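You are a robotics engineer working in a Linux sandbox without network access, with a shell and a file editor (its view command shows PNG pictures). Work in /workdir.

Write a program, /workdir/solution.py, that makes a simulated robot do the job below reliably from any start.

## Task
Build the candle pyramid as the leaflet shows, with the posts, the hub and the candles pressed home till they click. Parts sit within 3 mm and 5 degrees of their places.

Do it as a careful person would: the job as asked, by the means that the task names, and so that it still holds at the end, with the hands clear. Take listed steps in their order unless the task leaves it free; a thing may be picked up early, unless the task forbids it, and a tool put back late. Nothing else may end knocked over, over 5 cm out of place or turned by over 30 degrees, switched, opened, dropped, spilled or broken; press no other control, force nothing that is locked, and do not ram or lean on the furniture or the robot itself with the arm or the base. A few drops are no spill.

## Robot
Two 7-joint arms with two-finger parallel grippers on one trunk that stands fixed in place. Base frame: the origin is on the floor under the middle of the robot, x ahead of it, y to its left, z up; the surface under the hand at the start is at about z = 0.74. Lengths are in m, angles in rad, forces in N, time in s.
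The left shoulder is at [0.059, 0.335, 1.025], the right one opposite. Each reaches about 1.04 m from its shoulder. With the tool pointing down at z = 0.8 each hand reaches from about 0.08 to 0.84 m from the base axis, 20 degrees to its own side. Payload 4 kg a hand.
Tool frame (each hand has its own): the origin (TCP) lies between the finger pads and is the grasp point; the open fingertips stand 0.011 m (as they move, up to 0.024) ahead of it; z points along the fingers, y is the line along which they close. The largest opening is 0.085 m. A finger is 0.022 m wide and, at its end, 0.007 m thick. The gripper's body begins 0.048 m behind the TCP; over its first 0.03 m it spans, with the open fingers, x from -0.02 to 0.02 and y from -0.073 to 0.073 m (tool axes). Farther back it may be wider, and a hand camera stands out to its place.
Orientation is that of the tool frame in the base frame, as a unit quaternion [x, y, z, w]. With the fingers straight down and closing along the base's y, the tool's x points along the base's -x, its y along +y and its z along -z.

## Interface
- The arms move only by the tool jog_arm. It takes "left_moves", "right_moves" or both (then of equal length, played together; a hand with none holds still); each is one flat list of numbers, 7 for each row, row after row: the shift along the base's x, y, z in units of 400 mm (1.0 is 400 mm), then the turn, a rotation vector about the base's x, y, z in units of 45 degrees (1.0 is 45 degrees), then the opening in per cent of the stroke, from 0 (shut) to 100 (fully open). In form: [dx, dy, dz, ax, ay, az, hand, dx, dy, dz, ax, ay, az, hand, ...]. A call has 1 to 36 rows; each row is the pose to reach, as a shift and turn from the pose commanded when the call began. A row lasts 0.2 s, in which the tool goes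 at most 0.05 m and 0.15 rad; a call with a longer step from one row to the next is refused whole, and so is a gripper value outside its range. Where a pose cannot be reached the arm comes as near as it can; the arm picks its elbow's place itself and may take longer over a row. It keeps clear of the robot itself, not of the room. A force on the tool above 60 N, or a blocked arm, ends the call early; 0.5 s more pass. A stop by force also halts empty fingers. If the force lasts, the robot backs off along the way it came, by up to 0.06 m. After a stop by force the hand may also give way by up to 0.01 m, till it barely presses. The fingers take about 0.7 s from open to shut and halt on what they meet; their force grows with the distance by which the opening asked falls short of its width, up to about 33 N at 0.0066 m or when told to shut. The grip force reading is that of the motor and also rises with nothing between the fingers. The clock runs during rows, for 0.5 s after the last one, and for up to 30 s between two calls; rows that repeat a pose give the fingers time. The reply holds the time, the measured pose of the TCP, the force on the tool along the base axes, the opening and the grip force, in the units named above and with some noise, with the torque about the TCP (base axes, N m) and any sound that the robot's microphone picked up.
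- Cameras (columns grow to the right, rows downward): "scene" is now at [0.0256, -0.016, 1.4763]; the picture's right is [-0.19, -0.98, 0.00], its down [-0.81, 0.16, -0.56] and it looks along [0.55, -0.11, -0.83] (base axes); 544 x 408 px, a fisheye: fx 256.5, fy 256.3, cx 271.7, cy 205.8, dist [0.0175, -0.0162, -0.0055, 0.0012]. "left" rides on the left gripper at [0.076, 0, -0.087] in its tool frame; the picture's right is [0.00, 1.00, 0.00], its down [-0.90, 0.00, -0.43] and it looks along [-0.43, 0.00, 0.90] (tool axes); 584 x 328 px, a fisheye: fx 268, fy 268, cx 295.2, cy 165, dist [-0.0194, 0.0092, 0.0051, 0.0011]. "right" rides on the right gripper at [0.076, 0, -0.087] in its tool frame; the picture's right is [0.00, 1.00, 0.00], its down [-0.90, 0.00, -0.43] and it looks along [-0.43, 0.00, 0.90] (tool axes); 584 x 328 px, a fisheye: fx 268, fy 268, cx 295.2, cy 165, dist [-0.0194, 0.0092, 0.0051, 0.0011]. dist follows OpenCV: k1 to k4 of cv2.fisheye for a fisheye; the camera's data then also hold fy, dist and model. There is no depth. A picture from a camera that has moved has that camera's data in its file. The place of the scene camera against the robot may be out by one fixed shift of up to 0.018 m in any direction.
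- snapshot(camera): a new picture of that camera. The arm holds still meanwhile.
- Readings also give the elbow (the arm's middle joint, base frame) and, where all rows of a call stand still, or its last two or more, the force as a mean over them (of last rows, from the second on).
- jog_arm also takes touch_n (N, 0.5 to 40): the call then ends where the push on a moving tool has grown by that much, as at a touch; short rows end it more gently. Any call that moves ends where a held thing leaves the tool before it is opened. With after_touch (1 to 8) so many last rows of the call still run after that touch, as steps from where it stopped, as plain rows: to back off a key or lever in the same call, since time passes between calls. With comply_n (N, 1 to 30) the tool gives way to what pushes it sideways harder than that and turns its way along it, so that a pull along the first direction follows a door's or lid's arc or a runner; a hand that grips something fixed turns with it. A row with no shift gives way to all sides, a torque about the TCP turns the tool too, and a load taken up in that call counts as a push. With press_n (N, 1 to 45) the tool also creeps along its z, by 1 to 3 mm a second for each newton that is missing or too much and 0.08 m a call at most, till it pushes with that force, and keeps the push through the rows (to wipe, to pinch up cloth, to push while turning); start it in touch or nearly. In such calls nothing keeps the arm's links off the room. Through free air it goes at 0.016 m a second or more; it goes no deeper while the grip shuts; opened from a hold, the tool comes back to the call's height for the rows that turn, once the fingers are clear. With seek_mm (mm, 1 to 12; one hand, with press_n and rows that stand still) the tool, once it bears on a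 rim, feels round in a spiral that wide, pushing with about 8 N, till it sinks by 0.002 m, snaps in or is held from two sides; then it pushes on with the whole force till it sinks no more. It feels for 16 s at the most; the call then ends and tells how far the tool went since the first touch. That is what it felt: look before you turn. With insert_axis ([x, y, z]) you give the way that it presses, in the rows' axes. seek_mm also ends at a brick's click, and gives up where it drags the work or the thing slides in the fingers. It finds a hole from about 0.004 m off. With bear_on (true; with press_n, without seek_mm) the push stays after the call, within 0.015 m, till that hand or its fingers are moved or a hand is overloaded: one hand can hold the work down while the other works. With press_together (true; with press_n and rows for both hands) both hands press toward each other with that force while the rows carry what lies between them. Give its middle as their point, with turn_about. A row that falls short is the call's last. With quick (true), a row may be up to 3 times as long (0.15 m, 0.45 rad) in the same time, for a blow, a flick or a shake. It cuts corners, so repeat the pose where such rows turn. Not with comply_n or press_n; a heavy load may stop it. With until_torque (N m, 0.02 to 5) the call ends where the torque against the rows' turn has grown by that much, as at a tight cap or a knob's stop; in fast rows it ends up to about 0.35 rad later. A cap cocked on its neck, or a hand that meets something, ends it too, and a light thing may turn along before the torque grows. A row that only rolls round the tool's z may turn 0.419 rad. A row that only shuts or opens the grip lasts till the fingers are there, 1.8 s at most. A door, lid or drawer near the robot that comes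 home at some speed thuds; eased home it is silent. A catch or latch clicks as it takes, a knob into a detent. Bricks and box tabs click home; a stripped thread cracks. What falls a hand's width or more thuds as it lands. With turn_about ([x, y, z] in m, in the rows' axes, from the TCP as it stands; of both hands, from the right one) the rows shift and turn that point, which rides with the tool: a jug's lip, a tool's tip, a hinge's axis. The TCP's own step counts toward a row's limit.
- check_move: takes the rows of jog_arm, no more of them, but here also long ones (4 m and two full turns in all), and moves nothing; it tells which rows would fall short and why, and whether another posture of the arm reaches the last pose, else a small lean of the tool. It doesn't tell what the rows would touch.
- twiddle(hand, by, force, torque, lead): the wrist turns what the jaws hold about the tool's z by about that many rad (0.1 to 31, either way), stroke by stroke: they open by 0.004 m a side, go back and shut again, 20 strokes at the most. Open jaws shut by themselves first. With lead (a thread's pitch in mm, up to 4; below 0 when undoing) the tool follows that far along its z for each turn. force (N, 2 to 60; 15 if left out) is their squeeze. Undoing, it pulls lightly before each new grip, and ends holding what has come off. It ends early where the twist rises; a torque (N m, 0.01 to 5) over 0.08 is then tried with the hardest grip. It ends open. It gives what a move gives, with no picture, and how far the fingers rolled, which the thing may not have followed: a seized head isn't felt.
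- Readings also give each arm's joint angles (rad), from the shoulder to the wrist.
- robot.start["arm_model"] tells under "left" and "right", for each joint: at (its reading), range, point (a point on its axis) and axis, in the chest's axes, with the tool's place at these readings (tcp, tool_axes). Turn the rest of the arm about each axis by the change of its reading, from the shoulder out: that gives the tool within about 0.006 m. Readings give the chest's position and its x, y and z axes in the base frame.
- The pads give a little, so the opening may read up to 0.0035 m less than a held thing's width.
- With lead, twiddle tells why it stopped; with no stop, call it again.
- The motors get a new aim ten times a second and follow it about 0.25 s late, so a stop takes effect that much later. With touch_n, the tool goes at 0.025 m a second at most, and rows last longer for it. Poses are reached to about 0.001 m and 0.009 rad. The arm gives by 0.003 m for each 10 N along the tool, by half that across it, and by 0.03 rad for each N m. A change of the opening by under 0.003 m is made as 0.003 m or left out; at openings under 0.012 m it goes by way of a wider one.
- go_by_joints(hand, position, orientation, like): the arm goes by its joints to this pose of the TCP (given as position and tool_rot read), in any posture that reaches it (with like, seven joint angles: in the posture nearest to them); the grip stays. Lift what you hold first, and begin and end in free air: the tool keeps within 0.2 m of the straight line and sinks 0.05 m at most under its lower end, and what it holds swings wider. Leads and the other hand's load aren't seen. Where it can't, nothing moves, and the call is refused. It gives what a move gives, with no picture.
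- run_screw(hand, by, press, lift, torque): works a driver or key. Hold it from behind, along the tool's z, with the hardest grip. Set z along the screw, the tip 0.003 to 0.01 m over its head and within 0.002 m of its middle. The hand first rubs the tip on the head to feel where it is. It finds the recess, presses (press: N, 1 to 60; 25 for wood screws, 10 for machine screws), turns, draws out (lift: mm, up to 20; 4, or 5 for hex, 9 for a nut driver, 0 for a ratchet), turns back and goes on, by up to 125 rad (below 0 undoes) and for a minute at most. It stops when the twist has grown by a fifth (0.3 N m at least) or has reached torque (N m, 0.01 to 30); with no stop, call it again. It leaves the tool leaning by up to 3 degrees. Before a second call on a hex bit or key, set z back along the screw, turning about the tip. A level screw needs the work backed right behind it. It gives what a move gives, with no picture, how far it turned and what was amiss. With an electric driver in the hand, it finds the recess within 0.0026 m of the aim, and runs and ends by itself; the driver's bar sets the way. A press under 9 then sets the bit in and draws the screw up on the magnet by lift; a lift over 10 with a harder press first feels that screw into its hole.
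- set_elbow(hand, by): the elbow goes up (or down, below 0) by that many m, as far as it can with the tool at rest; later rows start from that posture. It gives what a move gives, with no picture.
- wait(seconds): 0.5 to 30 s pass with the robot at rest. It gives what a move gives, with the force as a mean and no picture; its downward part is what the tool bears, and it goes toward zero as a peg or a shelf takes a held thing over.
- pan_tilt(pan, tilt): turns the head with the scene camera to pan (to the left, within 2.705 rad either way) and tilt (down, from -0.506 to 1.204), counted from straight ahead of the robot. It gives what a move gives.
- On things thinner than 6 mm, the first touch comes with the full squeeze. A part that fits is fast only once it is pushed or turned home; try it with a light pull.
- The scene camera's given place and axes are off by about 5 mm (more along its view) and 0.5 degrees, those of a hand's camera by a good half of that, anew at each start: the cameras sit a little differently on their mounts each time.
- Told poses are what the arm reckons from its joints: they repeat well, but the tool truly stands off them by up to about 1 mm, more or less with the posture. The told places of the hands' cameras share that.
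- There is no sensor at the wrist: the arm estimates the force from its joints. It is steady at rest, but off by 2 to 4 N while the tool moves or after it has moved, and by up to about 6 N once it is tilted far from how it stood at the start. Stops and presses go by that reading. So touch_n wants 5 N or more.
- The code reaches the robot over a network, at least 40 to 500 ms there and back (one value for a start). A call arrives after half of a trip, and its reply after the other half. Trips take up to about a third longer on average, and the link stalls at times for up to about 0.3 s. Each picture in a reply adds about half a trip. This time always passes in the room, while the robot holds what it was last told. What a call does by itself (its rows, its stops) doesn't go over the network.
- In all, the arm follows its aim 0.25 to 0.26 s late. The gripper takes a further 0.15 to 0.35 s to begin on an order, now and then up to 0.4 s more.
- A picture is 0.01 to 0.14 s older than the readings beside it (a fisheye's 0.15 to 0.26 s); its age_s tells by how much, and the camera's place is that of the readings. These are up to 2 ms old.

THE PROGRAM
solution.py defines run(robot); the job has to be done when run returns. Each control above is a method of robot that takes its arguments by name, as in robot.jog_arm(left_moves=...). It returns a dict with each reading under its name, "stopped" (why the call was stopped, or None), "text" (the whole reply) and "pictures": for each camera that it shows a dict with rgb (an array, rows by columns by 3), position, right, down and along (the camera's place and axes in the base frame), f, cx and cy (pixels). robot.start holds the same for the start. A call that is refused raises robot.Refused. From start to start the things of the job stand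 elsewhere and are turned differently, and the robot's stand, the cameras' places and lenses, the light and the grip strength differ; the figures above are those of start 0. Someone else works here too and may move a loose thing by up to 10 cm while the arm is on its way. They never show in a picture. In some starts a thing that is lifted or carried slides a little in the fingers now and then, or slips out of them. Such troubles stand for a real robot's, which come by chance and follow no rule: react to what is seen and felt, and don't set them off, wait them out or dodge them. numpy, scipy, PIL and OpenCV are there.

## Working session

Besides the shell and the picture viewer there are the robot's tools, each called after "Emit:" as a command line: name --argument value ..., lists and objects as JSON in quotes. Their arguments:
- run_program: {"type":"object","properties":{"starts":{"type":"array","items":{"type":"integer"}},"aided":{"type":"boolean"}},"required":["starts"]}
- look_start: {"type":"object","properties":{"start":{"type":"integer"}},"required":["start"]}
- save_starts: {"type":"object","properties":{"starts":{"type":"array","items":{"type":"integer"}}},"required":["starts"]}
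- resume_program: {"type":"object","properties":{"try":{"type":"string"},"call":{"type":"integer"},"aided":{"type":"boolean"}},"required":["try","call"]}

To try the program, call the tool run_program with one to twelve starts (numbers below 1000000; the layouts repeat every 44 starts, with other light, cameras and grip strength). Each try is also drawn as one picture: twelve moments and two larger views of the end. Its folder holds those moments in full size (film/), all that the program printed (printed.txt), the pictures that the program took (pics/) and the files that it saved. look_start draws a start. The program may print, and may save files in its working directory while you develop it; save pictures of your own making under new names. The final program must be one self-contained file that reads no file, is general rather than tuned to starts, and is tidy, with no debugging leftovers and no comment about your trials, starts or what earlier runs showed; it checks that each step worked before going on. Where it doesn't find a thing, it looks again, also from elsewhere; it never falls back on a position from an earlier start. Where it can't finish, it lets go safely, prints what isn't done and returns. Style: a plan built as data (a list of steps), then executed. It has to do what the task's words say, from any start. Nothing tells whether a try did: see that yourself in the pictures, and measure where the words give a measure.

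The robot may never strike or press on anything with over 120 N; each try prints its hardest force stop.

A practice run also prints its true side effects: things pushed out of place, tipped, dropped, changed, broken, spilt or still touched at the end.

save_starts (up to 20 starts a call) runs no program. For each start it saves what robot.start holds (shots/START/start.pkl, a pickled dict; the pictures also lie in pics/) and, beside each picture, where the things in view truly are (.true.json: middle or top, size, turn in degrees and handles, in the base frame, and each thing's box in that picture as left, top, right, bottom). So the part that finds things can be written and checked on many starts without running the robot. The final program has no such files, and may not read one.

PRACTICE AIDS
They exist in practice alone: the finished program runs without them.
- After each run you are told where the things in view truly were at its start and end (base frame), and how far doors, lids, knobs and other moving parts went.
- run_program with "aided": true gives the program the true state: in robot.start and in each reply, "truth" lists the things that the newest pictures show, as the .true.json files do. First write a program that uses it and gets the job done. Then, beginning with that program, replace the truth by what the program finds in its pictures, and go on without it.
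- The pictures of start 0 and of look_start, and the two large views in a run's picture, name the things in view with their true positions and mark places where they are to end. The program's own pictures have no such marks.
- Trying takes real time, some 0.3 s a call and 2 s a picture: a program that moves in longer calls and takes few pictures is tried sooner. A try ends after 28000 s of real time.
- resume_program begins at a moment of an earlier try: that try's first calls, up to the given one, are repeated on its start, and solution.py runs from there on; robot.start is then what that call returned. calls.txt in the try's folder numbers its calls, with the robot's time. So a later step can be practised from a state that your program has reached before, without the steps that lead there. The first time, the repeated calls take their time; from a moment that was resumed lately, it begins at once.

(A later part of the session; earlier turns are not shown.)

```bash
cd /workdir/dev; grep -v "   mv" ../runs/028_start16/notes.txt | cut -c1-260 | head -150
```

```text
[99|103|6] mount left [-0.2 -0.3 -0.6][0.2 0.3 0.1] [510.4   9.9 740. ][90. -0. -0.] 0.69
[99|104|6] mount right [ 6.  -0.   2.5][-0.1  0.  -0.1] [510.6  10.3 740. ][90.  0. -0.] 0.67
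[99|199|21] locate rack 3 [(1.03, 0), (0.99, 0), (0.82, 0)]
[186|489|67] mount left [-0.7 -1.3 -0.4][0.1 0.3 0.1] [510.3  10.1 740. ][90.  0. -0.] 0.72
[186|490|68] mount right [ 5.3 -0.7  3.2][-0.2  0.1 -0.1] [510.2  10.2 740. ][90.1  0.  -0. ] 0.70
[216|581|79] examine vane ('[-0.4  0.1 -0.2][-0.3  0.   0.1]', 31, 0.82, 0.56)
[216|581|79] TRUTH vane [-0.4 -0.5  0.2] yaw -39.00 -38 tilt 32 31.43
[243|665|93] examine vane ('[ 0.1 -0.2  0.1][-0.2 -3.1 -0.4]', 32, 0.83, 0.53)
[243|665|93] TRUTH vane [-0.3 -0.1  0.2] yaw -100.00 -100 tilt 32 31.82
[243|668|94] PLAN spindle 1.10 left [579.6 254.2 921.3][  -3.4    0.  -180. ] [510.2  10.2 924. ][-29.9  -0.  180. ] 29.60
[276|698|97] examine spindle ('[-0.1  0.2 -1. ][  -0.    -0.  -108.4]', 0, 0.6, 0.26)
[276|698|97] TRUTH spindle [-0.5 -0.5 -0.8] yaw -81.00 -7 tilt 0 0.01
[276|699|97] PLAN spindle 1.10 left [579.5 254.5 920.3][ -6.8   0.  180. ] [510.2  10.2 924. ][-29.9  -0.  180. ] 29.60
[284|705|97] pre spindle [ 0.1 -0.6 -0. ][-0.1  0.1 -0.4] sup 0.62 0.24 438
[284|705|97] TRUTH spindle [-0.7  0.1 -0.8] yaw -81.00 -7 tilt 0 0.09
[290|709|97] closed spindle 8.00 of 7.60
[297|718|97] held spindle [ 1.1 -0.4  0.5][-0.2 -0.5 -0.1] sup 0.52 0.30 436
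[297|719|98] TRUTH spindle [-0.3  0.3 -1. ] yaw -105.00 -30 tilt 0 0.33
[297|719|98] host base [ 0.3 -0.3 -0.1][ 0.  -0.  -0.3] sup 0.78 0.64 434
[300|723|98] held spindle [-0.3  0.2  0.1][ 0. -0.  0.] sup 0.52 0.30 447
[300|724|98] TRUTH spindle [-0.3 -0.7 -0.2] yaw -105.00 -30 tilt 0 0.33
[300|724|98] host base [-0.1  0.1 -0.1][-0. -0.  0.] sup 0.78 0.62 858
[307|729|98] TOUCH spindle (0.0, 0.0) [-0.8  0.6  0.9][0.1 0.2 0.2]
[320|743|100] track spindle [-0.4  0.  -0.1][  0.    0.2 -74.8] sup 0.75 0.43 989
[320|743|100] CHECK spindle [-0.  0.  0.][ 0.  0. -0.] sup 0.75 0.43 989
[320|743|100] TRUTH spindle [-0.1  0.2 -0.2] yaw -105.00 -105 tilt 0 0.12
[320|745|100] PLAN tree 2.83 left [315.9 337.8 775.9][ -45.    30.1 -180. ] [534.2  40.  809.6][  75.    29.9 -179.9] 42.80
[344|767|102] examine tree ('[-0.2 -0.2  0.1][ 0.  -0.2 -0.4]', 0, 0.71, 0.53)
[344|767|102] TRUTH tree [-0.5 -0.6 -0.3] yaw -21.00 0 tilt 0 0.17
[344|767|103] PLAN tree 2.83 left [315.5 337.6 776. ][ -45.3   29.9 -179.8] [534.2  40.  809.6][  75.    29.9 -179.9] 42.80
[350|773|103] pre tree [ 0.1 -0.2 -0.1][ 0.1 -0.   0. ] sup 0.77 0.61 126
[350|773|103] TRUTH tree [-0.6 -0.4 -0.2] yaw -21.00 0 tilt 0 0.23
[356|777|103] closed tree 20.30 of 20.80
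[368|790|103] held tree [-0.1  0.1  0.1][-0.5  0.3  0. ] sup 0.73 0.26 108
[368|791|103] TRUTH tree [-0.  -0.4 -1.1] yaw 99.00 120 tilt 0 0.41
[368|791|103] host spindle [ 0.1 -0.2  0.3][ 0.3 -0.2  0.2] sup 0.73 0.36 266
[372|794|103] held tree [0.  0.2 0.2][0.6 0.  0. ] sup 0.69 0.24 108
[372|795|104] TRUTH tree [-0.7 -0.3 -0.4] yaw 100.00 120 tilt 1 1.04
[372|795|104] host spindle [-0.1 -0.2 -0.1][-0.2  0.  -0.3] sup 0.72 0.38 493
[378|800|104] TOUCH tree (0.0, 0.0) [ 1.   1.3 -1. ][-0.   0.2  0.1]
[390|814|104] track spindle [-0.3 -0.2 -0.3][-2.5  2.8 -1.2] sup 0.70 0.43 706
[390|814|105] CHECK tree [-0.4  0.6  0.1][ 0.7  0.  -0. ] sup 0.73 0.56 202
[390|814|105] TRUTH tree [-0.8  0.1  0.2] yaw 99.00 119 tilt 4 3.55
[390|815|105] PLAN tree 3.21 right [445.1 190.5 775.9][179.9  30.1 180. ] [474.8  22.9 810.8][ 165.4   28.  -176.6] 42.80
[428|847|107] examine tree ('[ 0.4 -0.7  0. ][-0.1 -0.1 -0.2]', 0, 0.69, 0.41)
[428|847|107] TRUTH tree [ 0.1  0.2 -0.2] yaw 77.00 0 tilt 0 0.14
[428|848|108] PLAN tree 3.21 right [445.4 189.8 775.9][ 179.8   30.1 -179.9] [474.8  22.9 810.8][ 165.4   28.  -176.6] 42.80
[439|856|108] pre tree [-0.1  0.3 -0. ][0. 0. 0.] sup 0.73 0.55 124
[439|856|108] TRUTH tree [ 0.1 -0.1 -0.2] yaw 77.00 0 tilt 0 0.12
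[445|860|108] closed tree 20.30 of 20.80
[451|868|108] held tree [-1.4  0.4  0.4][ 0.6  1.2 -0.1] sup 0.67 0.19 109
[451|868|108] TRUTH tree [ 0.5 -0.2 -0.5] yaw 61.00 -17 tilt 3 4.21
[451|868|108] host spindle [0.1 0.  0.2][-0.2  0.  -0.1] sup 0.77 0.43 239
[454|873|108] held tree [-0.1  0.2 -0.2][ 0.1  0.5 -0. ] sup 0.65 0.20 110
[454|873|108] TRUTH tree [ 0.1 -0.3  0.1] yaw 61.00 -17 tilt 3 3.96
[454|873|108] host spindle [-0.1  0.2 -0.1][0.1 0.2 0.2] sup 0.73 0.45 432
[460|879|108] TOUCH tree (0.0, 0.0) [-1.4  0.1 -0.6][-0.1  0.3  0.1]
[479|898|110] track spindle [0.4 0.1 0.4][-0.4 -2.1 -0.3] sup 0.70 0.40 578
[479|898|110] CHECK tree [ 1.  -0.6 -0.7][-0.2 -0.7  0. ] sup 0.73 0.57 197
[479|898|110] TRUTH tree [ 0.7 -0.1 -0.4] yaw 61.00 -17 tilt 3 2.89
[479|899|110] PLAN snowman 3.14 right [662.1 -53.3 791.7][-105.    29.9  179.9] [520.3 -24.2 826.8][-77.4  27.5 178.3] 40.00
[501|919|112] examine snowman ('[-0.5 -0.5 -0.7][ 0.  -0.1  0.2]', 0, 0.76, 0.5)
[501|919|112] TRUTH snowman [-0.5 -0.4 -0.5] yaw -18.00 0 tilt 0 0.08
[501|920|112] PLAN snowman 3.14 right [661.6 -53.8 791. ][-104.8   29.9 -180. ] [520.3 -24.2 826.8][-77.4  27.5 178.3] 40.00
[511|927|112] pre snowman [ 0.1 -0.1  0. ][-0. -0.  0.] sup 0.81 0.63 144
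[511|927|112] TRUTH snowman [-0.6 -0.3 -0.5] yaw -18.00 0 tilt 0 0.12
[517|932|112] closed snowman 17.70 of 18.00
[524|941|112] held snowman [-0.3  0.2  0.1][ 0.3  0.1 -0. ] sup 0.64 0.18 123
[524|942|113] TRUTH snowman [0.4 0.5 0.1] yaw 10.00 28 tilt 3 2.71
[524|942|113] host spindle [-0.2 -0.  -0. ][0.1 0.1 0.1] sup 0.71 0.37 239
[527|946|113] held snowman [-0.   0.1  0.1][ 0.2  0.3 -0.1] sup 0.65 0.18 122
[527|946|113] TRUTH snowman [ 0.5  0.5 -0. ] yaw 11.00 29 tilt 3 2.77
[527|946|113] host spindle [ 0.3 -0.1  0. ][-0.3 -0.1 -0.3] sup 0.68 0.39 441
[534|953|113] TOUCH snowman (0.0, 0.0) [ 0.7 -1.5 -2.5][0.1 0.4 0.1]
[545|966|114] track spindle [ 0.1  1.3 -0.6][5.8 0.8 1.8] sup 0.72 0.43 596
[545|966|114] CHECK snowman [-0.6  0.  -0.1][-0.   0.1  0. ] sup 0.72 0.42 238
[545|966|114] TRUTH snowman [-1.1 -0.   0.7] yaw 11.00 30 tilt 3 3.29
[545|966|114] PLAN post 1.07 left [556.2 407.2 895.6][  15.1   -0.1 -179.6] [510.6  77.9 900.8][ -45.2   -0.  -180. ] 42.00
[572|1001|119] examine post ('[-0.1 -0.7 -0.3][-0.4  0.1  0.1]', 0, 0.77, 0.39)
[572|1001|119] TRUTH post [-0.3 -0.7 -0.8] yaw -81.00 0 tilt 0 0.11
[572|1001|120] PLAN post 1.06 left [556.4 407.6 895.3][  15.2    0.1 -179.9] [510.6  77.9 900.8][ -45.2   -0.  -180. ] 42.00
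[582|1008|120] pre post [ 0.1 -0.1  0. ][ 0.1  0.  -0. ] sup 0.70 0.24 139
[582|1008|120] TRUTH post [-0.5 -0.5 -0.8] yaw -81.00 0 tilt 0 0.17
[588|1012|120] closed post 19.60 of 20.00
[596|1019|120] held post [ 0.1 -0.4 -0. ][-0.2 -0.2  0. ] sup 0.83 0.66 179
[596|1020|120] TRUTH post [-0.2  0.3 -0.1] yaw -142.00 -60 tilt 0 0.14
[596|1020|120] host base [ 0.  -0.1 -0.1][ 0.  -0.   0.3] sup 0.83 0.64 308
[599|1024|120] held post [0.2 0.4 0.5][ 0.1  0.  -0. ] sup 0.87 0.72 170
[599|1025|120] TRUTH post [-1.   0.2 -0.2] yaw -142.00 -60 tilt 0 0.11
[599|1025|120] host base [0.1 0.2 0. ][ 0. -0. -0.] sup 0.78 0.63 612
[605|1032|120] TOUCH post (0.0, 0.0) [0.4 0.  2.1][ 0.1 -0.  -0. ]
[607|1034|120] press 12 1.81 0
[609|1037|120] press 17 1.80 0
[610|1039|120] press 22 -3.99 1
[625|1054|121] CHECK post [-0.   0.1  0.6][-0.   0.1  0. ] sup 0.80 0.57 379
[625|1054|121] TRUTH post [-0.4 -0.   0.7] yaw -143.00 -60 tilt 0 0.06
[625|1054|121] PLAN post
[637|1064|122] TROUBLE the left hand cannot get a view of the post
[664|1088|124] base [510.8  10.2 739.5][89.9 -0.  -0.1] 0.71
[664|1090|126] track spindle [-0.2 -0.1  1. ][0.1 0.2 0.2] sup 0.73 0.50 1341
[664|1090|126] CHECK spindle [-0. -0.  0.][-0.  -0.   0.1] sup 0.73 0.49 1364
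[664|1090|126] TRUTH spindle [-0.8  0.2 -0.6] yaw -105.00 -105 tilt 3 3.41
[664|1090|126] CHECK snowman [-0.7 -0.6 -0.2][-0.5 -0.1  0. ] sup 0.69 0.42 393
[664|1090|126] TRUTH snowman [-1.6 -0.2  0.1] yaw 11.00 30 tilt 3 3.41
[664|1090|126] CHECK tree [-0.  -1.2 -1.5][-1.3 -0.6  0. ] sup 0.62 0.45 344
[664|1090|126] TRUTH tree [-0.1 -1.2 -0.8] yaw 100.00 120 tilt 3 3.41
[664|1091|126] CHECK tree [ 0.7 -1.1 -1.5][-1.8 -0.8  0.1] sup 0.54 0.40 287
[664|1091|126] TRUTH tree [-0.4  0.2 -0.7] yaw 62.00 -14 tilt 3 3.41
[664|1091|126] CHECK post [0.  0.4 0.8][ 0.1 -0.  -0. ] sup 0.77 0.52 554
[664|1091|126] TRUTH post [-0.8 -0.2  1. ] yaw -143.00 -60 tilt 0 0.08
[664|1091|126] PLAN post
[674|1098|127] TROUBLE the left hand cannot get a view of the post
[706|1129|130] base [510.7  10.  739.7][89.9  0.  -0.1] 0.72
[706|1134|131] track spindle [ 0.   0.2 -0.1][-0.   0.1 -1.7] sup 0.75 0.52 1273
[706|1135|131] CHECK spindle [ 0. -0. -0.][-0. -0. -0.] sup 0.75 0.52 1274
[706|1135|131] TRUTH spindle [-0.7  0.3 -0.7] yaw -105.00 -106 tilt 3 3.45
[706|1135|131] CHECK snowman [ 0.5 -0.6 -0.2][-0.5 -0.4 -0. ] sup 0.66 0.36 391
[706|1135|131] TRUTH snowman [-0.6  0.1  0. ] yaw 11.00 29 tilt 3 3.45
[706|1135|131] CHECK tree [-1.6  0.3 -0.5][0.9 1.7 0. ] sup 0.57 0.37 332
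[706|1135|131] TRUTH tree [-0.6 -0.5 -0.8] yaw 100.00 119 tilt 3 3.45
[706|1135|132] CHECK tree [ 0.9 -1.1 -0.3][-0.5 -1.  -0. ] sup 0.64 0.44 375
[706|1135|132] TRUTH tree [-0.5 -0.6 -0.8] yaw 62.00 -16 tilt 3 3.45
[706|1135|132] CHECK post [-0.1  0.2  0.3][0.1 0.1 0. ] sup 0.78 0.63 601
[706|1135|132] TRUTH post [-0.6  0.   0.8] yaw -143.00 -60 tilt 0 0.08
[706|1136|132] PLAN post
[722|1147|133] TROUBLE the left hand cannot get a view of the post
[753|1176|134] base [510.7   9.9 739.8][89.7  0.  -0.1] 0.70
[753|1180|136] track spindle [-0.  -0.2 -0.3][-0.1 -0.   0.2] sup 0.71 0.50 1284
[753|1180|136] CHECK spindle [ 0. -0.  0.][-0. -0.  0.] sup 0.71 0.50 1287
[753|1180|136] TRUTH spindle [-0.6  0.3 -0.4] yaw -105.00 -106 tilt 3 3.31
[753|1180|136] CHECK snowman [ 0.6 -0.8 -0.1][-1.  -0.5  0. ] sup 0.67 0.38 386
[753|1180|136] TRUTH snowman [-0.6  0.3  0.2] yaw 11.00 29 tilt 3 3.31
[753|1180|136] CHECK tree [-1.1  0.5 -0.1][0.8 0.7 0. ] sup 0.59 0.42 333
[753|1180|136] TRUTH tree [-0.6 -0.3 -0.5] yaw 100.00 119 tilt 3 3.31
[753|1180|136] CHECK tree [ 0.2 -1.1 -0.5][-0.7  0.2  0. ] sup 0.61 0.46 371
[753|1180|136] TRUTH tree [-0.4 -0.5 -0.5] yaw 62.00 -16 tilt 3 3.31
[753|1180|136] CHECK post [-0.2  0.3  0.4][ 0. -0.  0.] sup 0.76 0.61 603
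[753|1180|136] TRUTH post [-0.9  0.1  0.8] yaw -143.00 -60 tilt 0 0.08
[753|1181|137] PLAN post
[753|1185|137] elbow 0.03 0.00
[771|1193|138] TROUBLE the left hand cannot get a view of the post
[802|1219|139] base [510.7  10.  740. ][89.8  0.  -0.1] 0.72
[802|1223|141] track spindle [-0.1 -0.  -0.1][ 0.1  0.  -0.2] sup 0.77 0.53 1281
[802|1223|141] CHECK spindle [ 0. -0. -0.][-0. -0. -0.] sup 0.77 0.54 1282
[802|1223|141] TRUTH spindle [-0.6  0.4 -0.6] yaw -105.00 -106 tilt 3 3.38
[802|1223|141] CHECK snowman [ 0.4 -0.6 -0.2][-0.7 -0.   0. ] sup 0.67 0.41 390
[802|1223|141] TRUTH snowman [-0.4  0.3  0.1] yaw 11.00 29 tilt 3 3.38
[802|1224|141] CHECK tree [ 0.  -0.2 -1.1][-0.3 -1.3 -0.1] sup 0.61 0.43 330
[802|1224|141] TRUTH tree [-0.6 -0.2 -0.7] yaw 100.00 119 tilt 3 3.38
[802|1224|141] CHECK tree [ 0.5 -1.3 -0.6][-0.4  0.2  0. ] sup 0.64 0.49 374
```

```bash
cd /workdir/dev; wc -l src/*; cat src/70_scene.py
```

```text
   113 src/10_frames.py
    40 src/15_dev.py
   158 src/20_shapes.py
   100 src/25_parts.py
    41 src/26_kinds.py
    36 src/27_gripper.py
    57 src/29_colours.py
    52 src/30_view.py
   170 src/40_fit.py
   163 src/50_hand.py
    96 src/60_room.py
   206 src/65_find.py
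   211 src/70_scene.py
   313 src/75_grips.py
   469 src/80_work.py
   207 src/90_plan.py
  2432 total
# ---------------------------------------------------------------- the workplace

OVER_ALL = 1.07     # at this height the hands pass over everything
# Where the left hand stands for pictures of the whole mat: x, y, yaw, pitch.  The right hand mirrors it.
SURVEY = [(0.40, 0.40, 35, 10), (0.58, 0.22, 30, 20), (0.56, 0.05, 90, 5), (0.56, 0.33, 90, 0),
          (0.60, 0.30, 180, -5), (0.42, 0.20, 180, 0), (0.56, 0.44, 270, 0), (0.56, 0.12, 270, 0)]
NEAR_LOOK, WIDE_LOOK = (0.2, 0.04), (0.3, 0.16)     # the camera's distance and the radius searched
MOUNT_PLAY = np.array([3 * MM] * 3 + [0.3 * DEG] * 3)


def aimed_at(point, yaw, pitch, distance):
    """The tool pose whose camera looks at a point."""
    tool = tool_down(yaw, pitch)
    camera = tool @ CAMERA_IN_TOOL
    return placed(tool, point - camera[:3, 2] * distance - camera[:3, 3])


class Scene:
    """The two hands, and all that is known about the things on the mat."""

    def __init__(self, robot):
        self.hands = [Hand(robot, "left"), Hand(robot, "right")]
        self.bodies = []
        self.table = None
        self.floor = OVER_ALL - 0.05
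        self.surveys = 0
        self.base_turn = 0.0        # how far the hands have turned the base
        self.letdowns = Counter()   # how often a hand had a mishap with a grip
        self.dragged = []           # where the fingertips have begun to drag things
        DEV["scene"] = self  #DEV

    def named(self, name):
        return [body for body in self.bodies if body.name == name]

    @property
    def base(self):
        return self.named("base")[0]

    def without(self, *some):
        return [body for body in self.bodies if body not in some]

    def other(self, hand):
        return self.hands[hand is self.hands[0]]

    def nearer(self, body):
        return min(self.hands, key=lambda hand: norm(body.middle - hand.shoulder))

    def room(self, hand):
        other = self.other(hand)
        return Room(self.without(hand.load) + (other.limbs() if other.load else other.limbs()[1:2]), self.floor)

    def travel(self, hand, pose):
        if hand.stuck or hand.flipped:
            self.unwind(hand)
        room = self.room(hand)
        for margin in (WIDE_BERTH, 14 * MM, 6 * MM):
            if way := room.route(hand, pose, margin):
                if margin < WIDE_BERTH: note("NARROW", margin * 1000)  #DEV
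                return hand.follow(way)
        hand.stuck = True
        raise Trouble(f"there is no free way for the {hand.side} hand")

    def park(self, hand):
        if gap(hand.pose, hand.home)[0] > 0.04:
            self.travel(hand, hand.home)

    def unwind(self, hand):
        """Brings an arm back to its usual posture, by way of a place high over the table."""
        room, inward = self.room(hand), unit((hand.shoulder - hand.pose[:3, 3]) * (1, 1, 0))
        for level_out, distance in product((0, 0.5), (0, 0.08, 0.2)):
            tilt = frame(rotvec=level_out * np.cross(UP, hand.pose[:3, 2]))
            high = placed(tilt @ hand.pose, (*(hand.pose[:3, 3] + inward * distance)[:2], OVER_ALL + 0.03))
            if hand.pose[2, 3] < OVER_ALL and (way := room.route(hand, high) or room.route(hand, high, 6 * MM)):
                with suppress(Trouble):
                    hand.follow(way)
        hand.stuck = False
        if hand.pose[2, 3] > OVER_ALL - 0.07:
            hand.straighten()

    def use(self, hand):
        """Clears the air over the table for one hand, unless the other holds something there."""
        if self.other(hand).load is None:
            self.park(self.other(hand))
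        if hand.load is None:
            if hand.stuck or hand.flipped or hand.joints[1] < 0 or abs(hand.joints[0]) > 2.2:
                self.unwind(hand)
            hand.raise_elbow()

    def pictures(self, hand, body, count, distance=0.2, point=None, earlier=()):
        """Views of a body from near by, from sides other than those of the earlier views."""
        self.use(hand)
        point, other = body.middle if point is None else point, self.other(hand)
        limbs = other.limbs() if other.load else []
        room, others = self.room(hand), self.without(body, hand.load) + limbs
        targets = carry(body.pose, samples(body.shape)[0][::3])
        poses = [(10 * extra + abs(pitch - 10) / 40, aimed_at(point, yaw * DEG, pitch * DEG, distance + extra))
                 for yaw, pitch, extra in product(range(0, 360, 20), range(-35, 41, 15), (0, 0.04, 0.1))]
        poses = [(cost + hand.strain(pose), pose) for cost, pose in poses
                 if hand.strain(pose) < 0.9 and hand.sign * (wrist_of(pose) - wrist_of(other.pose))[1] > 0.17]
        views = list(earlier)

        def toil(pose):
            alike = max([(pose @ CAMERA_IN_TOOL)[:3, 2] @ view.pose[:3, 2] for view in views], default=0)
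            return 10 * max(alike - 0.7, 0) + gap(hand.pose, pose)[0] + 0.2 * abs(hand.posture(pose)[3] - hand.roll)

        def hindrance(pose):
            if room.leeway(hand, pose) < 0.025:
                return np.inf
            return 3 * (1 - in_sight(targets, carry(pose, CAMERA_IN_TOOL[:3, 3]), others).mean())

        for _ in range(count):
            best = islice(ranked([(cost + toil(pose), pose) for cost, pose in poses], hindrance), 6)
            way = next(filter(None, (room.route(hand, pose) for _, pose in best)), None)
            if way is None:
                self.park(hand)
                raise Trouble(f"the {hand.side} hand cannot get a view of the {body.name}")
            hand.follow(way)
            views.append(hand.look())
            views[-1].carried += limbs
        return views

    def survey(self):
        """Pictures of the whole mat from high above, from other places each time."""
        views = []
        shift, swing = polar(0.06 * min(self.surveys, 1), 2.4 * self.surveys), (0, 35, -35)[self.surveys % 3]
        self.surveys += 1
        for hand in self.hands:
            self.use(hand)
            hand.grip = FULL_OPENING
            for x, y, yaw, pitch in SURVEY:
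                usual = placed(tool_down(hand.sign * yaw * DEG, pitch * DEG), (x, hand.sign * y, OVER_ALL))
                varied = placed(spin(swing * DEG) @ usual, usual[:3, 3] + (*shift, 0))
                if way := self.room(hand).route(hand, varied if hand.strain(varied) < 0.9 else usual):
                    hand.follow(way)
                    views.append(hand.look())
        return views

    def calibrate(self, base, views, reaches):
        """Finds how each camera sits on its hand, from views of the base."""
        for hand in self.hands:
            mine = [view for view in views if view.hand is hand]
            base.pose = placed(spin(heading(base.pose)), (*base.pose[:2, 3], TABLE_Z))
            fit({base: freedom(frame(base.pose[:3, 3]), 5, 0.01, 0.01, 5)}, mine, self.bodies, reaches, MOUNT_PLAY)
            note("mount", hand.side, diff(np.eye(4), hand.mount_error), show(base.pose), base.support)  #DEV

    def discover(self):
        """Finds the base, calibrates the cameras on it, and finds the things on the mat."""
        for hand in self.hands:
            hand.straighten()
        views = []
        for _ in range(3):
            views += self.survey()
            plan = Floorplan(views)
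            self.table = plan.table()
            rough = plan.matches(plan.guesses("base", KINDS["base"].rests, self.table), 4)
            if rough:
                self.calibrate(rough[0], views, (10, 6, 3, 2))
                self.locate(views, after_mishap=False)
                if all(len(self.named(name)) == kind.count for name, kind in KINDS.items()):
                    break
        if not self.named("base"):
            raise Trouble("the base is not to be seen")
        self.floor = TABLE_Z
        for hand in self.hands[::-1]:
            views += self.pictures(hand, self.base, 4, 0.21)
        self.calibrate(self.base, views, (4, 2, 2))

    def locate(self, views, after_mishap):
        """Finds all that is not built into the pyramid; what is missed is sought again when the rest is known."""
        built = [body for body in self.bodies if after_mishap and (body.carrier or body.name == "base")]
        plan = Floorplan(views, built)
        for name, kind in list(KINDS.items()) * 2:
            count = kind.count - sum(body.name == name for body in plan.known)
            hints = [body for body in self.named(name) if body not in built] + plan.racked(name)
            found = plan.identify(name, kind.rests + (kind.falls if after_mishap else []), count, self.table, hints)
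            if count and (after_mishap or len(found) < count or min(b.merit for b in found) < 0.85): note("locate", name, count, [(round(float(b.merit), 2), round(lean(b.pose) / DEG)) for b in found])  #DEV
        self.bodies = plan.known

    def search(self):
        """Looks over the whole mat again."""
        self.locate(self.survey(), after_mishap=True)

    def seek(self, body, hand, distance, radius):
        """Looks for a body within a radius of where it was.  Tells whether it is there."""
        kind, centre = KINDS[body.name], body.middle[:2]
        views = self.pictures(hand, body, 3, distance)
        others = [other for other in self.without(body) if not other.rides_on(body)]
        plan = Floorplan(views, others, centre + np.array([[-1], [1]]) * (radius + 2 * kind.shape.radius + 0.02))
        hints = [body] + near_misses(body)
        found = plan.identify(body.name, kind.rests + kind.falls, 1, centre + circle(radius + 0.02), hints)
        note("examine", body.name, *[(diff(body.pose, b.pose), round(lean(b.pose) / DEG), round(float(b.support), 2), round(float(b.contrast), 2)) for b in found])  #DEV
        if not found or (found[0].merit < 0.82 and norm(found[0].middle - body.middle) > 6 * MM):
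            return False
        body.pose, body.slack = found[0].pose, found[0].slack
        dev_state("examine " + body.name); dev_truth(body)  #DEV
        return True

    def examine(self, part, hand):
        """Measures a loose part from near by.  If it has gone, looks around there and then over the whole mat."""
        before, was_lost = part.middle, part.lost
        near = self.seek(part, hand, *NEAR_LOOK)
        if not near and not self.seek(part, hand, *WIDE_LOOK):
            self.bodies.remove(part)
            self.search()
            raise Trouble(f"the {part.name} was not where it had been")
        moved, part.lost = norm(part.middle - before), False
        part.witnesses = [hand] + part.witnesses * (not was_lost) if near and moved < 12 * MM else []
        if not near and not was_lost and moved > 0.02:
            self.search()
```

```bash
cd /workdir/dev; cat src/65_find.py src/26_kinds.py
```

```text
# ---------------------------------------------------------------- finding things

CELL = 4 * MM
MAT_AREA = np.array([(0.16, -0.70), (1.22, 0.70)])


@lru_cache(maxsize=None)
def samples(shape):
    """Some points a little inside a shape, and their colours; a little bare wood on it tells nothing."""
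    tones = [tone for tone in np.unique(shape.tones) if tone != PALE or np.mean(shape.tones == PALE) > 0.5]
    chosen = np.concatenate([mine[np.linspace(0, len(mine) - 1, 72 // len(tones)).astype(int)]
                             for mine in (np.flatnonzero(shape.tones == tone) for tone in tones)])
    near = cKDTree(shape.skin).query_ball_point(shape.skin[chosen], 0.014)
    return np.array([shape.skin[some].mean(0) for some in near]), shape.tones[chosen]


class Floorplan:
    """What the views show at each place and height over the mat, apart from the things known."""

    def __init__(self, views, known=(), area=MAT_AREA):
        self.views, self.corner = views, area[0]
        self.blocks = np.ceil((area[1] - area[0]) / CELL / 4).astype(int)
        self.clear = [view.covers(np.indices(view.size).T) & ~np.any([view.silhouette(b) for b in view.carried], 0)
                      for view in views]
        self.taken = [np.zeros(view.colours.shape, bool) for view in views]
        self.layers, self.known = {}, []
        self.bare = self.layer(MAT, 0)[..., 0] > 0.5
        for body in known:
            self.explain(body)

    def explain(self, body):
        colours = range(8) if body.name == "leaflet" else np.unique(body.shape.tones)
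        for view, taken in zip(self.views, self.taken):
            taken[colours] |= view.silhouette(body)
        self.known.append(body)
        self.layers = {}

    def place(self, cells):
        return self.corner + np.multiply(cells, CELL)

    def layer(self, colour, height):
        """For each cell, the shares of the views that speak for and against the colour being there."""
        if (colour, height) not in self.layers:
            coarse = self.place(np.indices(self.blocks).transpose(1, 2, 0) * 4 + 1.5)
            points = np.dstack([coarse, np.full(self.blocks, TABLE_Z + height)])
            sums = 0
            for view, clear, taken in zip(self.views, self.clear, self.taken):
                chance, free = view.colours[colour], clear & ~taken[colour]
                picture = np.dstack([chance * free, ~chance * free, clear * np.uint8(255)])
                nearness = (0.3 / norm(points - UP * height - view.pose[:3, 3])) ** 2
                grid = cv2.resize(np.dstack([view.project(points), nearness]).astype(np.float32), None, fx=4, fy=4)
                sums = sums + cv2.remap(picture, grid[..., 0], grid[..., 1], cv2.INTER_LINEAR) * grid[..., 2:]
            self.layers[colour, height] = sums[..., :2] / (sums[..., 2:] + 30)
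        return self.layers[colour, height]

    def table(self):
        """The corners of the mat, as far as the arms reach."""
        cells = np.argwhere(cv2.morphologyEx(self.bare.astype(np.uint8), cv2.MORPH_OPEN, np.ones((7, 7))))
        near = norm(np.abs(self.place(cells)) - SHOULDER[:2]) < 0.96
        return self.place(cv2.convexHull(cells[near])[:, 0])

    def scores(self, shape, pose):
        """How well a shape in this attitude matches at each cell: its colours inside, others around."""
        points, tones = samples(shape)
        points = carry(pose, points)
        ways = polar(1.0, np.arange(16) * 22.5 * DEG)
        to_edge = (carry(pose, shape.skin)[:, :2] @ ways.T).max(0) - points[:, :2] @ ways.T + 6 * MM
        around = points[:, :2] + ways[to_edge.argmin(1)] * to_edge.min(1)[:, None]
        total = np.zeros(self.blocks * 4, np.float32)
        for point, outside, colour in zip(points, around, tones):
            spacing = 8 * MM if point[2] < 0.045 else 20 * MM
            layer = self.layer(colour, round(point[2] / spacing) * spacing)
            shifts = np.rint(np.array([(0, 0), point[:2], outside]) / CELL).astype(int)
            size = (total.shape - np.ptp(shifts, axis=0)).clip(0)
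            here, inner, outer = (tuple(map(slice, corner, corner + size)) for corner in shifts - shifts.min(0))
            total[here] += layer[inner][..., 0] - 0.3 * layer[inner][..., 1] - layer[outer][..., 0]
        return total / len(points)

    def guesses(self, name, rests, table):
        """Bodies of a kind as they may lie on the table, the likeliest first."""
        shape, found = KINDS[name].shape, []
        for way in rests:
            for yaw in way.yaws:
                pose = spin(yaw) @ way.pose
                scores = self.scores(shape, pose)
                peaks = np.argwhere((scores >= cv2.dilate(scores, np.ones((7, 7)))) & (scores > 0.01))
                found += [(scores[i, j], shifted(pose, (*self.place((i, j)), TABLE_Z)), way.slack) for i, j in peaks]
        found = [guess for guess in found if inset(table, carry(guess[1], shape.middle)) > -0.02]
        found.sort(key=lambda guess: -guess[0])
        return [Body(name, shape, pose, slack) for score, pose, slack in found if score > 0.25 * found[0][0]]

    def racked(self, name):
        """Bodies of a kind as they would stand in the holes of the long rack."""
        kind = KINDS[name]
        return [Body(name, kind.shape, rack.pose @ frame((x * MM, 0, 0)) @ kind.rests[0].pose, RACKED)
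                for rack in self.known if rack.name == "long rack" for x in RACK_HOLES.get(name, ())]

    def matches(self, guesses, count):
        """So many different ones of the guesses, fitted to the views, the best first."""
        tried = []
        for guess in guesses:
            near = max(0.012, 0.2 * guess.shape.radius)
            if len(tried) < count and not any(other.slack is guess.slack and norm(guess.middle - other.middle) < near
                                              and gap(guess.pose, other.pose)[1] < 25 * DEG for other in tried):
                tried.append(guess)
        bodies = [Body(guess.name, guess.shape, guess.pose, guess.slack) for guess in tried]
        for body in bodies:
            self.settle(body, best_views(body, self.views))
        return sorted(bodies, key=lambda body: 0.1 * (body.slack is TUMBLED) - body.merit)

    def novelty(self, body):
        """How much of a body shows in its colours where no known thing accounts for them."""
        points, tones = samples(body.shape)
        chances = [0]
        for view, clear, taken in zip(self.views, self.clear, self.taken):
            pixels = view.project(carry(body.pose, points))
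            inside = view.covers(pixels)
            x, y = np.rint(pixels[inside]).astype(int).T
            chances += list((view.colours[tones[inside], y, x] * ~taken[tones[inside], y, x])[clear[y, x]] / 255)
        return np.mean(chances)

    def settle(self, body, views):
        """Fits a thing that lies about.

        A pose loses its contrast if it sinks into the mat, floats, or only borrows the edges of known things.
        """
        widest = 1.7 * body.slack[0] * MM * views[0].focal[0] / norm(body.middle - views[0].pose[:3, 3])
        reaches = [reach for reach in (20, 12, 8, 5) if reach < widest] + [3, 2]
        fit({body: freedom(frame(body.middle), *body.slack, 8)}, views, self.known, reaches)
        points = body.points()
        height = points[:, 2].min() - TABLE_Z
        if height > 0:
            near = [other for other in self.known if norm(other.middle - body.middle) < other.shape.radius + 0.1]
            height = min([height] + [cKDTree(other.points()).query(points)[0].min() / 2 for other in near])
        body.contrast *= np.interp(abs(height), (4 * MM, 9 * MM), (1, 0)) * min(self.novelty(body) / 0.15, 1)

    def polish(self, body):
        """Fits a thing once more; one that may lean on something is also tried in other attitudes."""
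        changes, views = [(0, 0, 0)], best_views(body, self.views)
        if body.slack is TUMBLED:
            changes += [(6, 0, 0), (6, 0, -12), (6, 0, 12), (0, 20, 0), (0, -20, 0)]
        if body.name == "vane":
            changes += [(5, 50, 0), (-3, -50, 0), (6, 15, -12), (6, 15, 12), (0, 180, 0)]
        middle = frame(body.shape.skin.mean(0))
        tips = [(UP * z * MM, middle @ frame(rotvec=(roll * DEG, pitch * DEG, 0)) @ inverse(middle))
                for z, roll, pitch in changes]
        for _ in range(3):
            before = body.merit
            best_of(body, [shifted(body.pose @ tip, rise) for rise, tip in tips], lambda: self.settle(body, views))
            if abs(body.merit - before) < 0.03:
                break
        body.pose = shifted(body.pose, UP * max(TABLE_Z - body.points()[:, 2].min(), 0))

    def identify(self, name, rests, count, table, hints=()):
        """Up to so many things of a kind that are not known yet; they count as known from then on."""
        found = []
        for least in (0.85, 0.6):
            if len(found) < count:
                guesses = [*hints, *self.guesses(name, rests, table)]
                for body in self.matches(guesses, len(hints) + (count + 6) * len(rests)):
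                    alone = all(overlap(body, other) < 0.4 for other in self.known if other.name == name)
                    if len(found) < count and body.merit > least and body.contrast > 0.1 and alone:
                        self.polish(body)
                        self.explain(body)
                        found.append(body)
        return found


def near_misses(body):
    """The ways in which a part may hang on the pyramid if it has missed a seat up there."""
    changes = product(range(-40, 41, 10), (0, 14, -12, -26)) if body.pose[2, 3] > TABLE_Z + 0.1 else []
    return [Body(body.name, body.shape, shifted(body.pose @ spin(angle * DEG), UP * z * MM)) for angle, z in changes]


def best_of(body, poses, refit):
    """Fits a body from each of some poses and leaves it in the best."""
    results = []
    for pose in poses:
        body.pose = pose
        refit()
        results.append(copy.copy(body))
    vars(body).update(vars(max(results, key=lambda result: result.evidence)))


def best_views(body, views, count=5):
    """The views that show a body whole and from near by."""
    points = carry(body.pose, samples(body.shape)[0][::4])

    def worth(view):
        eye = view.pose[:3, 3]
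        shown = view.covers(view.project(points)) & in_sight(points, eye, view.carried)
        return shown.mean() ** 2 / norm(body.middle - eye)
    ranked = sorted(((worth(view), i) for i, view in enumerate(views)), reverse=True)
    return [views[i] for value, i in ranked[:count] if value >= 0.25 * ranked[0][0]]


def overlap(one, other):
    """The share of a body that lies in or close to another."""
    return (cKDTree(other.points() * (1, 1, 0.2)).query(one.points() * (1, 1, 0.2))[0] < 4 * MM).mean()


def inset(polygon, point):
    """How far inside a polygon a point lies."""
    return cv2.pointPolygonTest(polygon.astype(np.float32), (float(point[0]), float(point[1])), True)


# ---------------------------------------------------------------- how things lie

Rest = namedtuple("Rest", "pose yaws slack")
# rests are the ways in which things of a kind are laid out, falls those in which they may land when dropped.
Kind = namedtuple("Kind", "shape count rests falls", defaults=[[]])
# How far a thing may be off a first guess: sideways, in height (both mm) and in tilt (degrees).
FLAT, RACKED, TUMBLED, PROPPED = (5, 0.3, 0.2), (5, 2, 0.7), (6, 3, 6), (30, 0.1, 0.2)


def rest(slack, z=0, pitch=0, roll=0, every=360, period=360):
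    """A way to lie on the mat, and the headings to try it in."""
    pose = frame(UP * z * MM) @ spin(pitch * DEG, 1) @ spin(roll * DEG, 0)
    return Rest(pose, np.arange(0, period, every) * DEG, slack)


def tumbled(*ways, lifts=(0, 22)):
    """Ways to lie after a fall, on the mat and on top of a rack or the base."""
    return [rest(TUMBLED, z + lift, *more) for lift in lifts for z, *more in ways]


UPRIGHT = (0,)
ON_SIDE = {"spindle": (51.7, 104.5), "post": (10, 90), "candle": (6.9, 90), "snowman": (13, 95), "tree": (13.2, 98.5)}
VANE_WAYS = [(13, 11, -30, 10), (6.3, -5.6, -77, 10), (12.8, 0, 167, 10)]
KINDS = {
    "leaflet": Kind(leaflet_shape(), 1, [Rest(np.eye(4), np.arange(-50, 51, 5) * DEG, PROPPED)]),
    "base": Kind(base_shape(), 1, [rest(FLAT, every=8, period=180)]),
    "long rack": Kind(rack_shape(250, 70, 18), 1, [rest(FLAT, every=5, period=180)]),
    "rack": Kind(rack_shape(170, 48, 21), 3, [rest(FLAT, every=6, period=180)]),
    "beam": Kind(beam_shape(), 1, [rest(FLAT, every=6, period=180)],
                 tumbled((0, 0, 0, 6, 180), (13, 0, 90, 6, 180), (12, 8, 0, 6))),
    "hub": Kind(hub_shape(), 1, [rest(FLAT)], tumbled(UPRIGHT, (11, 17, 0, 45), (33, 155, 0, 30))),
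    "spindle": Kind(spindle_shape(), 1, [rest(RACKED, 3)], tumbled((*ON_SIDE["spindle"], 0, 8), (0.6, 24, 0, 15))),
    "post": Kind(post_shape(), 2, [rest(RACKED, 5)], tumbled((*ON_SIDE["post"], 0, 6), (10, 82, 0, 6), (32, 98, 0, 6))),
    "candle": Kind(candle_shape(), 4, [rest(RACKED, 4)], [rest(FLAT), *tumbled((*ON_SIDE["candle"], 0, 10))]),
    "snowman": Kind(snowman_shape(), 1, [rest(FLAT)], tumbled(UPRIGHT, (*ON_SIDE["snowman"], 0, 12))),
    "tree": Kind(tree_shape(), 2, [rest(FLAT)], tumbled(UPRIGHT, (*ON_SIDE["tree"], 0, 12))),
    "vane": Kind(vane_shape(), 6, tumbled(*VANE_WAYS, (22, 0, 0, 10), (13.5, 2, 2, 10), lifts=[0]),
                 tumbled((12, 0, 128.5, 10), (6.7, -8, 90, 10), lifts=[0]) + tumbled(*VANE_WAYS, lifts=[22])),
}
```

```bash
cd /workdir/dev; cat src/90_plan.py src/15_dev.py; cat fromlog.py
```

```text
# ---------------------------------------------------------------- the plan

# A part goes into one of the seats on its host.  From entry above the seat it is in the way in; the hand looks
# from aside where the part hides the seat.
Step = namedtuple("Step", "part host seats entry aside clicks fitting")


def step(part, host, places, z, entry, aside=0, clicks=False, fitting=Fitting):
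    seats = [frame(np.append(place, z) * MM) @ spin(np.arctan2(place[1], place[0])) for place in places]
    return Step(part, host, seats, entry * MM, aside * MM, clicks, fitting)


CENTRE = [(0, 0)]
PLAN = [
    step("spindle", "base", CENTRE, 8, entry=16),
    *[step(figure, "spindle", RING_SEATS, STAGE_TOP, entry=7) for figure in ("tree", "tree", "snowman")],
    *[step("post", "base", POST_SEATS, 11, entry=13, clicks=True)] * 2,
    step("beam", "base", CENTRE, 159, entry=53, aside=35, fitting=Threading),
    *[step("candle", "base", CUP_SEATS, 25.5, entry=12.5, clicks=True)] * 4,
    step("hub", "spindle", CENTRE, 190.5, entry=13, aside=55, clicks=True),
    *[step("vane", "hub", polar(VANE_RADIUS, np.arange(6) * 60 * DEG), HUB_TOP, entry=14, aside=25)] * 6,
]


def open_steps(scene):
    """The steps of the plan that are not done."""
    seated = Counter(body.name for body in scene.bodies if body.carrier)
    return [step for i, step in enumerate(PLAN) if sum(s.part == step.part for s in PLAN[:i]) >= seated[step.part]]


def goals_of(scene, step):
    """The poses in which a step's part may end."""
    host = scene.named(step.host)[0]
    taken = [body.pose[:3, 3] for body in scene.bodies if body.carrier is host]
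    seats = [host.pose @ seat for seat in step.seats]
    return [seat @ spin(angle) for seat in seats if all(norm(seat[:3, 3] - place) > 8 * MM for place in taken)
            for angle in HOLDS[step.part].spins]


def direct_move(scene, step, parts):
    return best_move(scene, parts, HOLDS[step.part], goals_of(scene, step), step.entry + HOVER)


def turn_toward(scene, rotor, angle):
    """Turns a rotor by an angle, or by as much of it as one hand can.  Tells whether any hand could."""
    for part in (angle, angle * 2 / 3, angle / 2, angle / 3):
        if move := best_turn(scene, rotor, part):
            note("TURN", move.cost, move.part.name, move.hand.side, part / DEG, "of", angle / DEG)  #DEV
            turn(scene, move, rotor, part)
            return True
    return False


def turn_base_back(scene):
    """Turns the base toward the heading that it had.  Tells whether there was anything to do."""
    angle = scene.base_turn + np.sign(scene.base_turn) * BEAM_PLAY
    return abs(scene.base_turn) > 10 * DEG and turn_toward(scene, scene.base, -angle)


def helpful_turns(scene, step, parts, cost):
    """The angles by which the host is worth turning to make a step easier, the best first."""
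    host, options = scene.named(step.host)[0], []
    bother = 1.5 if host.name in ROTORS else 4
    if len(step.seats) == 1 or step.part == "post" or cost < bother + 3.5:
        return []
    pose = host.pose
    for angle in np.array([-120, -90, -60, -30, 30, 60, 90, 120]) * DEG:
        host.pose = pose @ spin(angle)
        move = direct_move(scene, step, parts)
        if move and move.cost + bother + 0.5 * abs(angle) < cost:
            options.append((move.cost + 0.5 * abs(angle), angle))
    host.pose = pose
    return [angle for _, angle in sorted(options)]


def fitting_grips(scene, step):
    """The hands and grips that get a step's part into a seat that stands still."""
    if step.host in ROTORS and len(step.seats) > 1:
        return None
    room, goals, hover = Room(scene.bodies, TABLE_Z), goals_of(scene, step), step.entry + HOVER
    return [(hand, grip) for hand, grip in product(scene.hands, HOLDS[step.part].grips)
            if np.isfinite(best_setting(room, hand, [goal @ grip.end for goal in goals], grip.width, hover)[0])]


def transfer(scene, move, deliver):
    """Takes a part and delivers it, if the hand has had a close look at it; else it takes that look."""
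    part = move.part
    if move.hand not in part.witnesses:
        return scene.examine(part, move.hand)
    try:
        take(scene, move)
        deliver()
    except Trouble:
        part.lost = part.carrier in (None, move.hand)
        scene.letdowns[move.hand, id(move.grip)] += 1
        if move.hand.load:
            give_up(scene, move)
        raise


def detour(scene, parts, wanted=None):
    """Lays one of the parts down where and how it is easier to take."""
    move = best_detour(scene, parts, wanted)
    if move is None:
        part = parts[0]
        return drag(scene, part) if part.witnesses else scene.examine(part, scene.nearer(part))
    note("DETOUR", move.cost, move.hand.side, move.width * 1000, show(move.part.pose), show(move.goal))  #DEV
    transfer(scene, move, lambda: lay_down(scene, move))


def make_room(scene, cleared):
    """Moves a vane that the finished pyramid would keep the hands from.  Tells whether there is none."""
    for vane in scene.named("vane"):
        if vane not in cleared and norm(vane.pose[:2, 3] - scene.base.pose[:2, 3]) < SWEEP + 0.12:
            if not vane.witnesses:
                scene.examine(vane, scene.nearer(vane))
                return False
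            if taking_cost(foreseen(scene), vane) > taking_cost(scene, vane) + 7:
                detour(scene, [vane])
                cleared += [vane] * vane.lost
                return False
            cleared.append(vane)
    return True


def advance(scene, step):
    """Does the next thing that a step needs."""
    host = scene.named(step.host)[0]
    parts = [part for part in scene.named(step.part) if part.carrier is None]
    if not parts:
        scene.search()
        if all(part.carrier for part in scene.named(step.part)):
            raise Trouble(f"no {step.part} is to be seen")
        return
    if step.part == "hub" and turn_base_back(scene):
        return
    for part, goal in product(parts, goals_of(scene, step)):
        if sits_on(part.pose, goal, part.name):
            if step.clicks and not part.clicked:
                press_on_top(scene, part)
            note("SITS", part.name, diff(goal, part.pose))  #DEV
            return part.ride_on(host)
    move = direct_move(scene, step, parts)
    note("PLAN", step.part, *([move.cost, move.hand.side, show(move.part.pose @ move.grasp), show(move.goal @ move.grasp), move.opening * 1000] if move else []))  #DEV
    if any(turn_toward(scene, host, angle) for angle in helpful_turns(scene, step, parts, move.cost if move else np.inf)):
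        return
    if move:
        transfer(scene, move, step.fitting(scene, step, move).run)
    else:
        detour(scene, parts, fitting_grips(scene, step))


def persist(scene, action):
    """Repeats an action till it tells that it is done; after each mishap things are looked at again."""
    mishaps, shaken = 0, False
    for _ in range(30):
        try:
            if shaken:
                shaken = False
                review(scene)
            while lost := [body for body in scene.bodies if body.lost]:
                scene.examine(lost[0], scene.nearer(lost[0]))
            if action():
                return
        except Trouble as trouble:
            print("Mishap:", trouble)
            note("TROUBLE", trouble)  #DEV
            mishaps, shaken = mishaps + 1, True
            if mishaps > 9:
                raise
    raise Trouble("it does not get on")


def next_step(scene, left):
    """Works on the first open step.  Tells whether fewer than so many are left."""
    if len(open_steps(scene)) >= left:
        advance(scene, open_steps(scene)[0])
    return len(open_steps(scene)) < left


def build(scene):
    scene.discover()
    with suppress(Trouble):
        persist(scene, partial(make_room, scene, []))
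    for _ in range(3):
        for _ in PLAN:
            if left := len(open_steps(scene)):
                persist(scene, lambda: next_step(scene, left))
        persist(scene, lambda: review(scene) or True)
        dev_final()  #DEV
        if not open_steps(scene):
            return


def run(robot):
    scene = Scene(robot)
    try:
        build(scene)
    except Trouble as trouble:
        print("Stopped:", trouble)
    finally:
        dev_save()  #DEV
        for hand in scene.hands:
            with suppress(Trouble):
                scene.park(hand)
        if open_steps(scene):
            print("Not in place:", ", ".join(step.part for step in open_steps(scene)))
import pickle, time, warnings  #DEV
warnings.filterwarnings("ignore", "Gimbal")  #DEV
T0 = time.time()  #DEV
np.set_printoptions(suppress=True, linewidth=200, precision=1)  #DEV
DEV = dict(views=[], truth=None, time=0, scene=None, out=open('notes.txt', 'w') if __name__ != 'lib' else None)  #DEV
def note(*a):  #DEV
    print(f"[{DEV['time']:.0f}|{time.time() - T0:.0f}|{time.process_time():.0f}]", *[f"{x:.2f}" if isinstance(x, (float, np.floating)) else x for x in a], file=DEV["out"], flush=True)  #DEV
def show(pose):  #DEV
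    return f"{pose[:3, 3] * 1000}{Rotation.from_matrix(pose[:3, :3]).as_euler('ZYX', degrees=True)}"  #DEV
def diff(a, b):  #DEV
    return f"{(b[:3, 3] - a[:3, 3]) * 1000}{turn_between(a, b) / DEG}"  #DEV
def dev_move(hand, poses, options, reply):  #DEV
    DEV["time"] = reply["time"]  #DEV
    extra = [l for l in reply["text"].split("\n") if not l.startswith(("left_", "right_", "chest", "head", "time", "truth", "stopped"))]  #DEV
    note("   mv", hand.side[0], len(poses), hand.pose[:3, 3] * 1000, "err", diff(poses[-1], hand.pose), "w", hand.opening * 1000, "F", hand.force, "q", hand.joints, options or "", (reply["stopped"] or "")[:75], *[e[:300] for e in extra if "joints allow" not in e])  #DEV
def dev_view(view, picture):  #DEV
    view.index = len(DEV["views"])  #DEV
    DEV["views"].append(dict(picture, hand=view.hand.side, tool=view.hand.pose, opening=view.hand.opening, truth=DEV["truth"], tag="", rgb=cv2.imencode(".png", picture["rgb"])[1]))  #DEV
    dev_state()  #DEV
def dev_state(tag=None):  #DEV
    v = DEV["views"][-1]  #DEV
    v["tag"] = tag or v["tag"]  #DEV
    scene = DEV["scene"]  #DEV
    if scene:  #DEV
        v["bodies"] = [(b.name, b.pose) for b in scene.bodies]  #DEV
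        v["mount"] = [h.mount_error for h in scene.hands if h.side == v["hand"]][0]  #DEV
def dev_save():  #DEV
    pickle.dump(DEV["views"], open("log.pkl", "wb"))  #DEV
def report(tag, b, before):  #DEV
    note(tag, b.name, diff(before, b.pose), "sup", b.support, b.contrast, b.seen); dev_state(tag + " " + b.name)  #DEV
def dev_truth(part):  #DEV
    some = [t for t in DEV["truth"] or [] if part.name in t["name"]]  #DEV
    if some:  #DEV
        t = min(some, key=lambda t: norm(t["centre"] - part.middle))  #DEV
        if norm(t["centre"] - part.middle) < 0.04: note("TRUTH", part.name, (t["centre"] - part.middle) * 1000, "yaw", t["yaw"], round(heading(part.pose) / DEG), "tilt", t["tilt"], lean(part.pose) / DEG)  #DEV
def dev_final():  #DEV
    T = {}  #DEV
    for v in DEV["views"][-4:]:  #DEV
        for t in v["truth"] or []: T[t["name"], *np.round(t["centre"], 2)] = f'{t["name"].split()[-1]}:{t["centre"][2] * 1000:.0f}/{t["tilt"]}'  #DEV
    note("FINAL", *sorted(T.values()))  #DEV
from logs import *
import seats
def scene_at(run,i,built=None):
    L=pickle.load(open(run+'/log.pkl','rb'))
    for p in L[:16]: p['rgb']=cv2.imdecode(p['rgb'],1)
    s=Scene(seats.R0); DEV['out']=sys.stdout; s.table=Floorplan([view_of(p) for p in L[:16]]).table(); s.floor=TABLE_Z
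    for h in s.hands: h.pose=h.home; h.roll=h.posture(h.home)[3]
    s.bodies=bodies_of(L[i])
    for st in PLAN:
        for part,goal in product([b for b in s.named(st.part) if not b.carrier],goals_of(s,st)):
            if sits_on(part.pose,goal,part.name): part.ride_on(s.named(st.host)[0]); break
    return s,L
def plot(s,extra=(),S=900):
    im=np.full((int(.9*S),int(1.4*S),3),255,np.uint8); P=lambda p:np.c_[(0.7-p[:,1])*S,(1.1-p[:,0])*S].astype(np.int32)
    cv2.polylines(im,[P(s.table)],True,(0,160,0))
    pts=np.vstack([b.points() for b in s.bodies]); pts=pts[np.argsort(pts[:,2])]
    col=cv2.applyColorMap(np.clip((pts[:,2]-.74)/.25*255,0,255).astype(np.uint8)[:,None],cv2.COLORMAP_JET)[:,0]
    for p,c in zip(P(pts),col): cv2.circle(im,tuple(map(int,p)),1,tuple(map(int,c)),-1)
    for e in extra:
        for p in P(e): cv2.circle(im,tuple(map(int,p)),2,(0,0,0),-1)
    return im
def scene_of(f):
    B,tb=pickle.load(open(f,'rb')); s=Scene(seats.R0); DEV['out']=sys.stdout
    for h in s.hands: h.pose=h.home; h.roll=h.posture(h.home)[3]
    s.bodies=[Body(a,KINDS[a].shape,b) for a,b,c in B]; s.table=tb; s.floor=TABLE_Z
    for b,(a,_,c) in zip(s.bodies,B):
        if c: b.ride_on(s.named(c)[0])
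    return s
```

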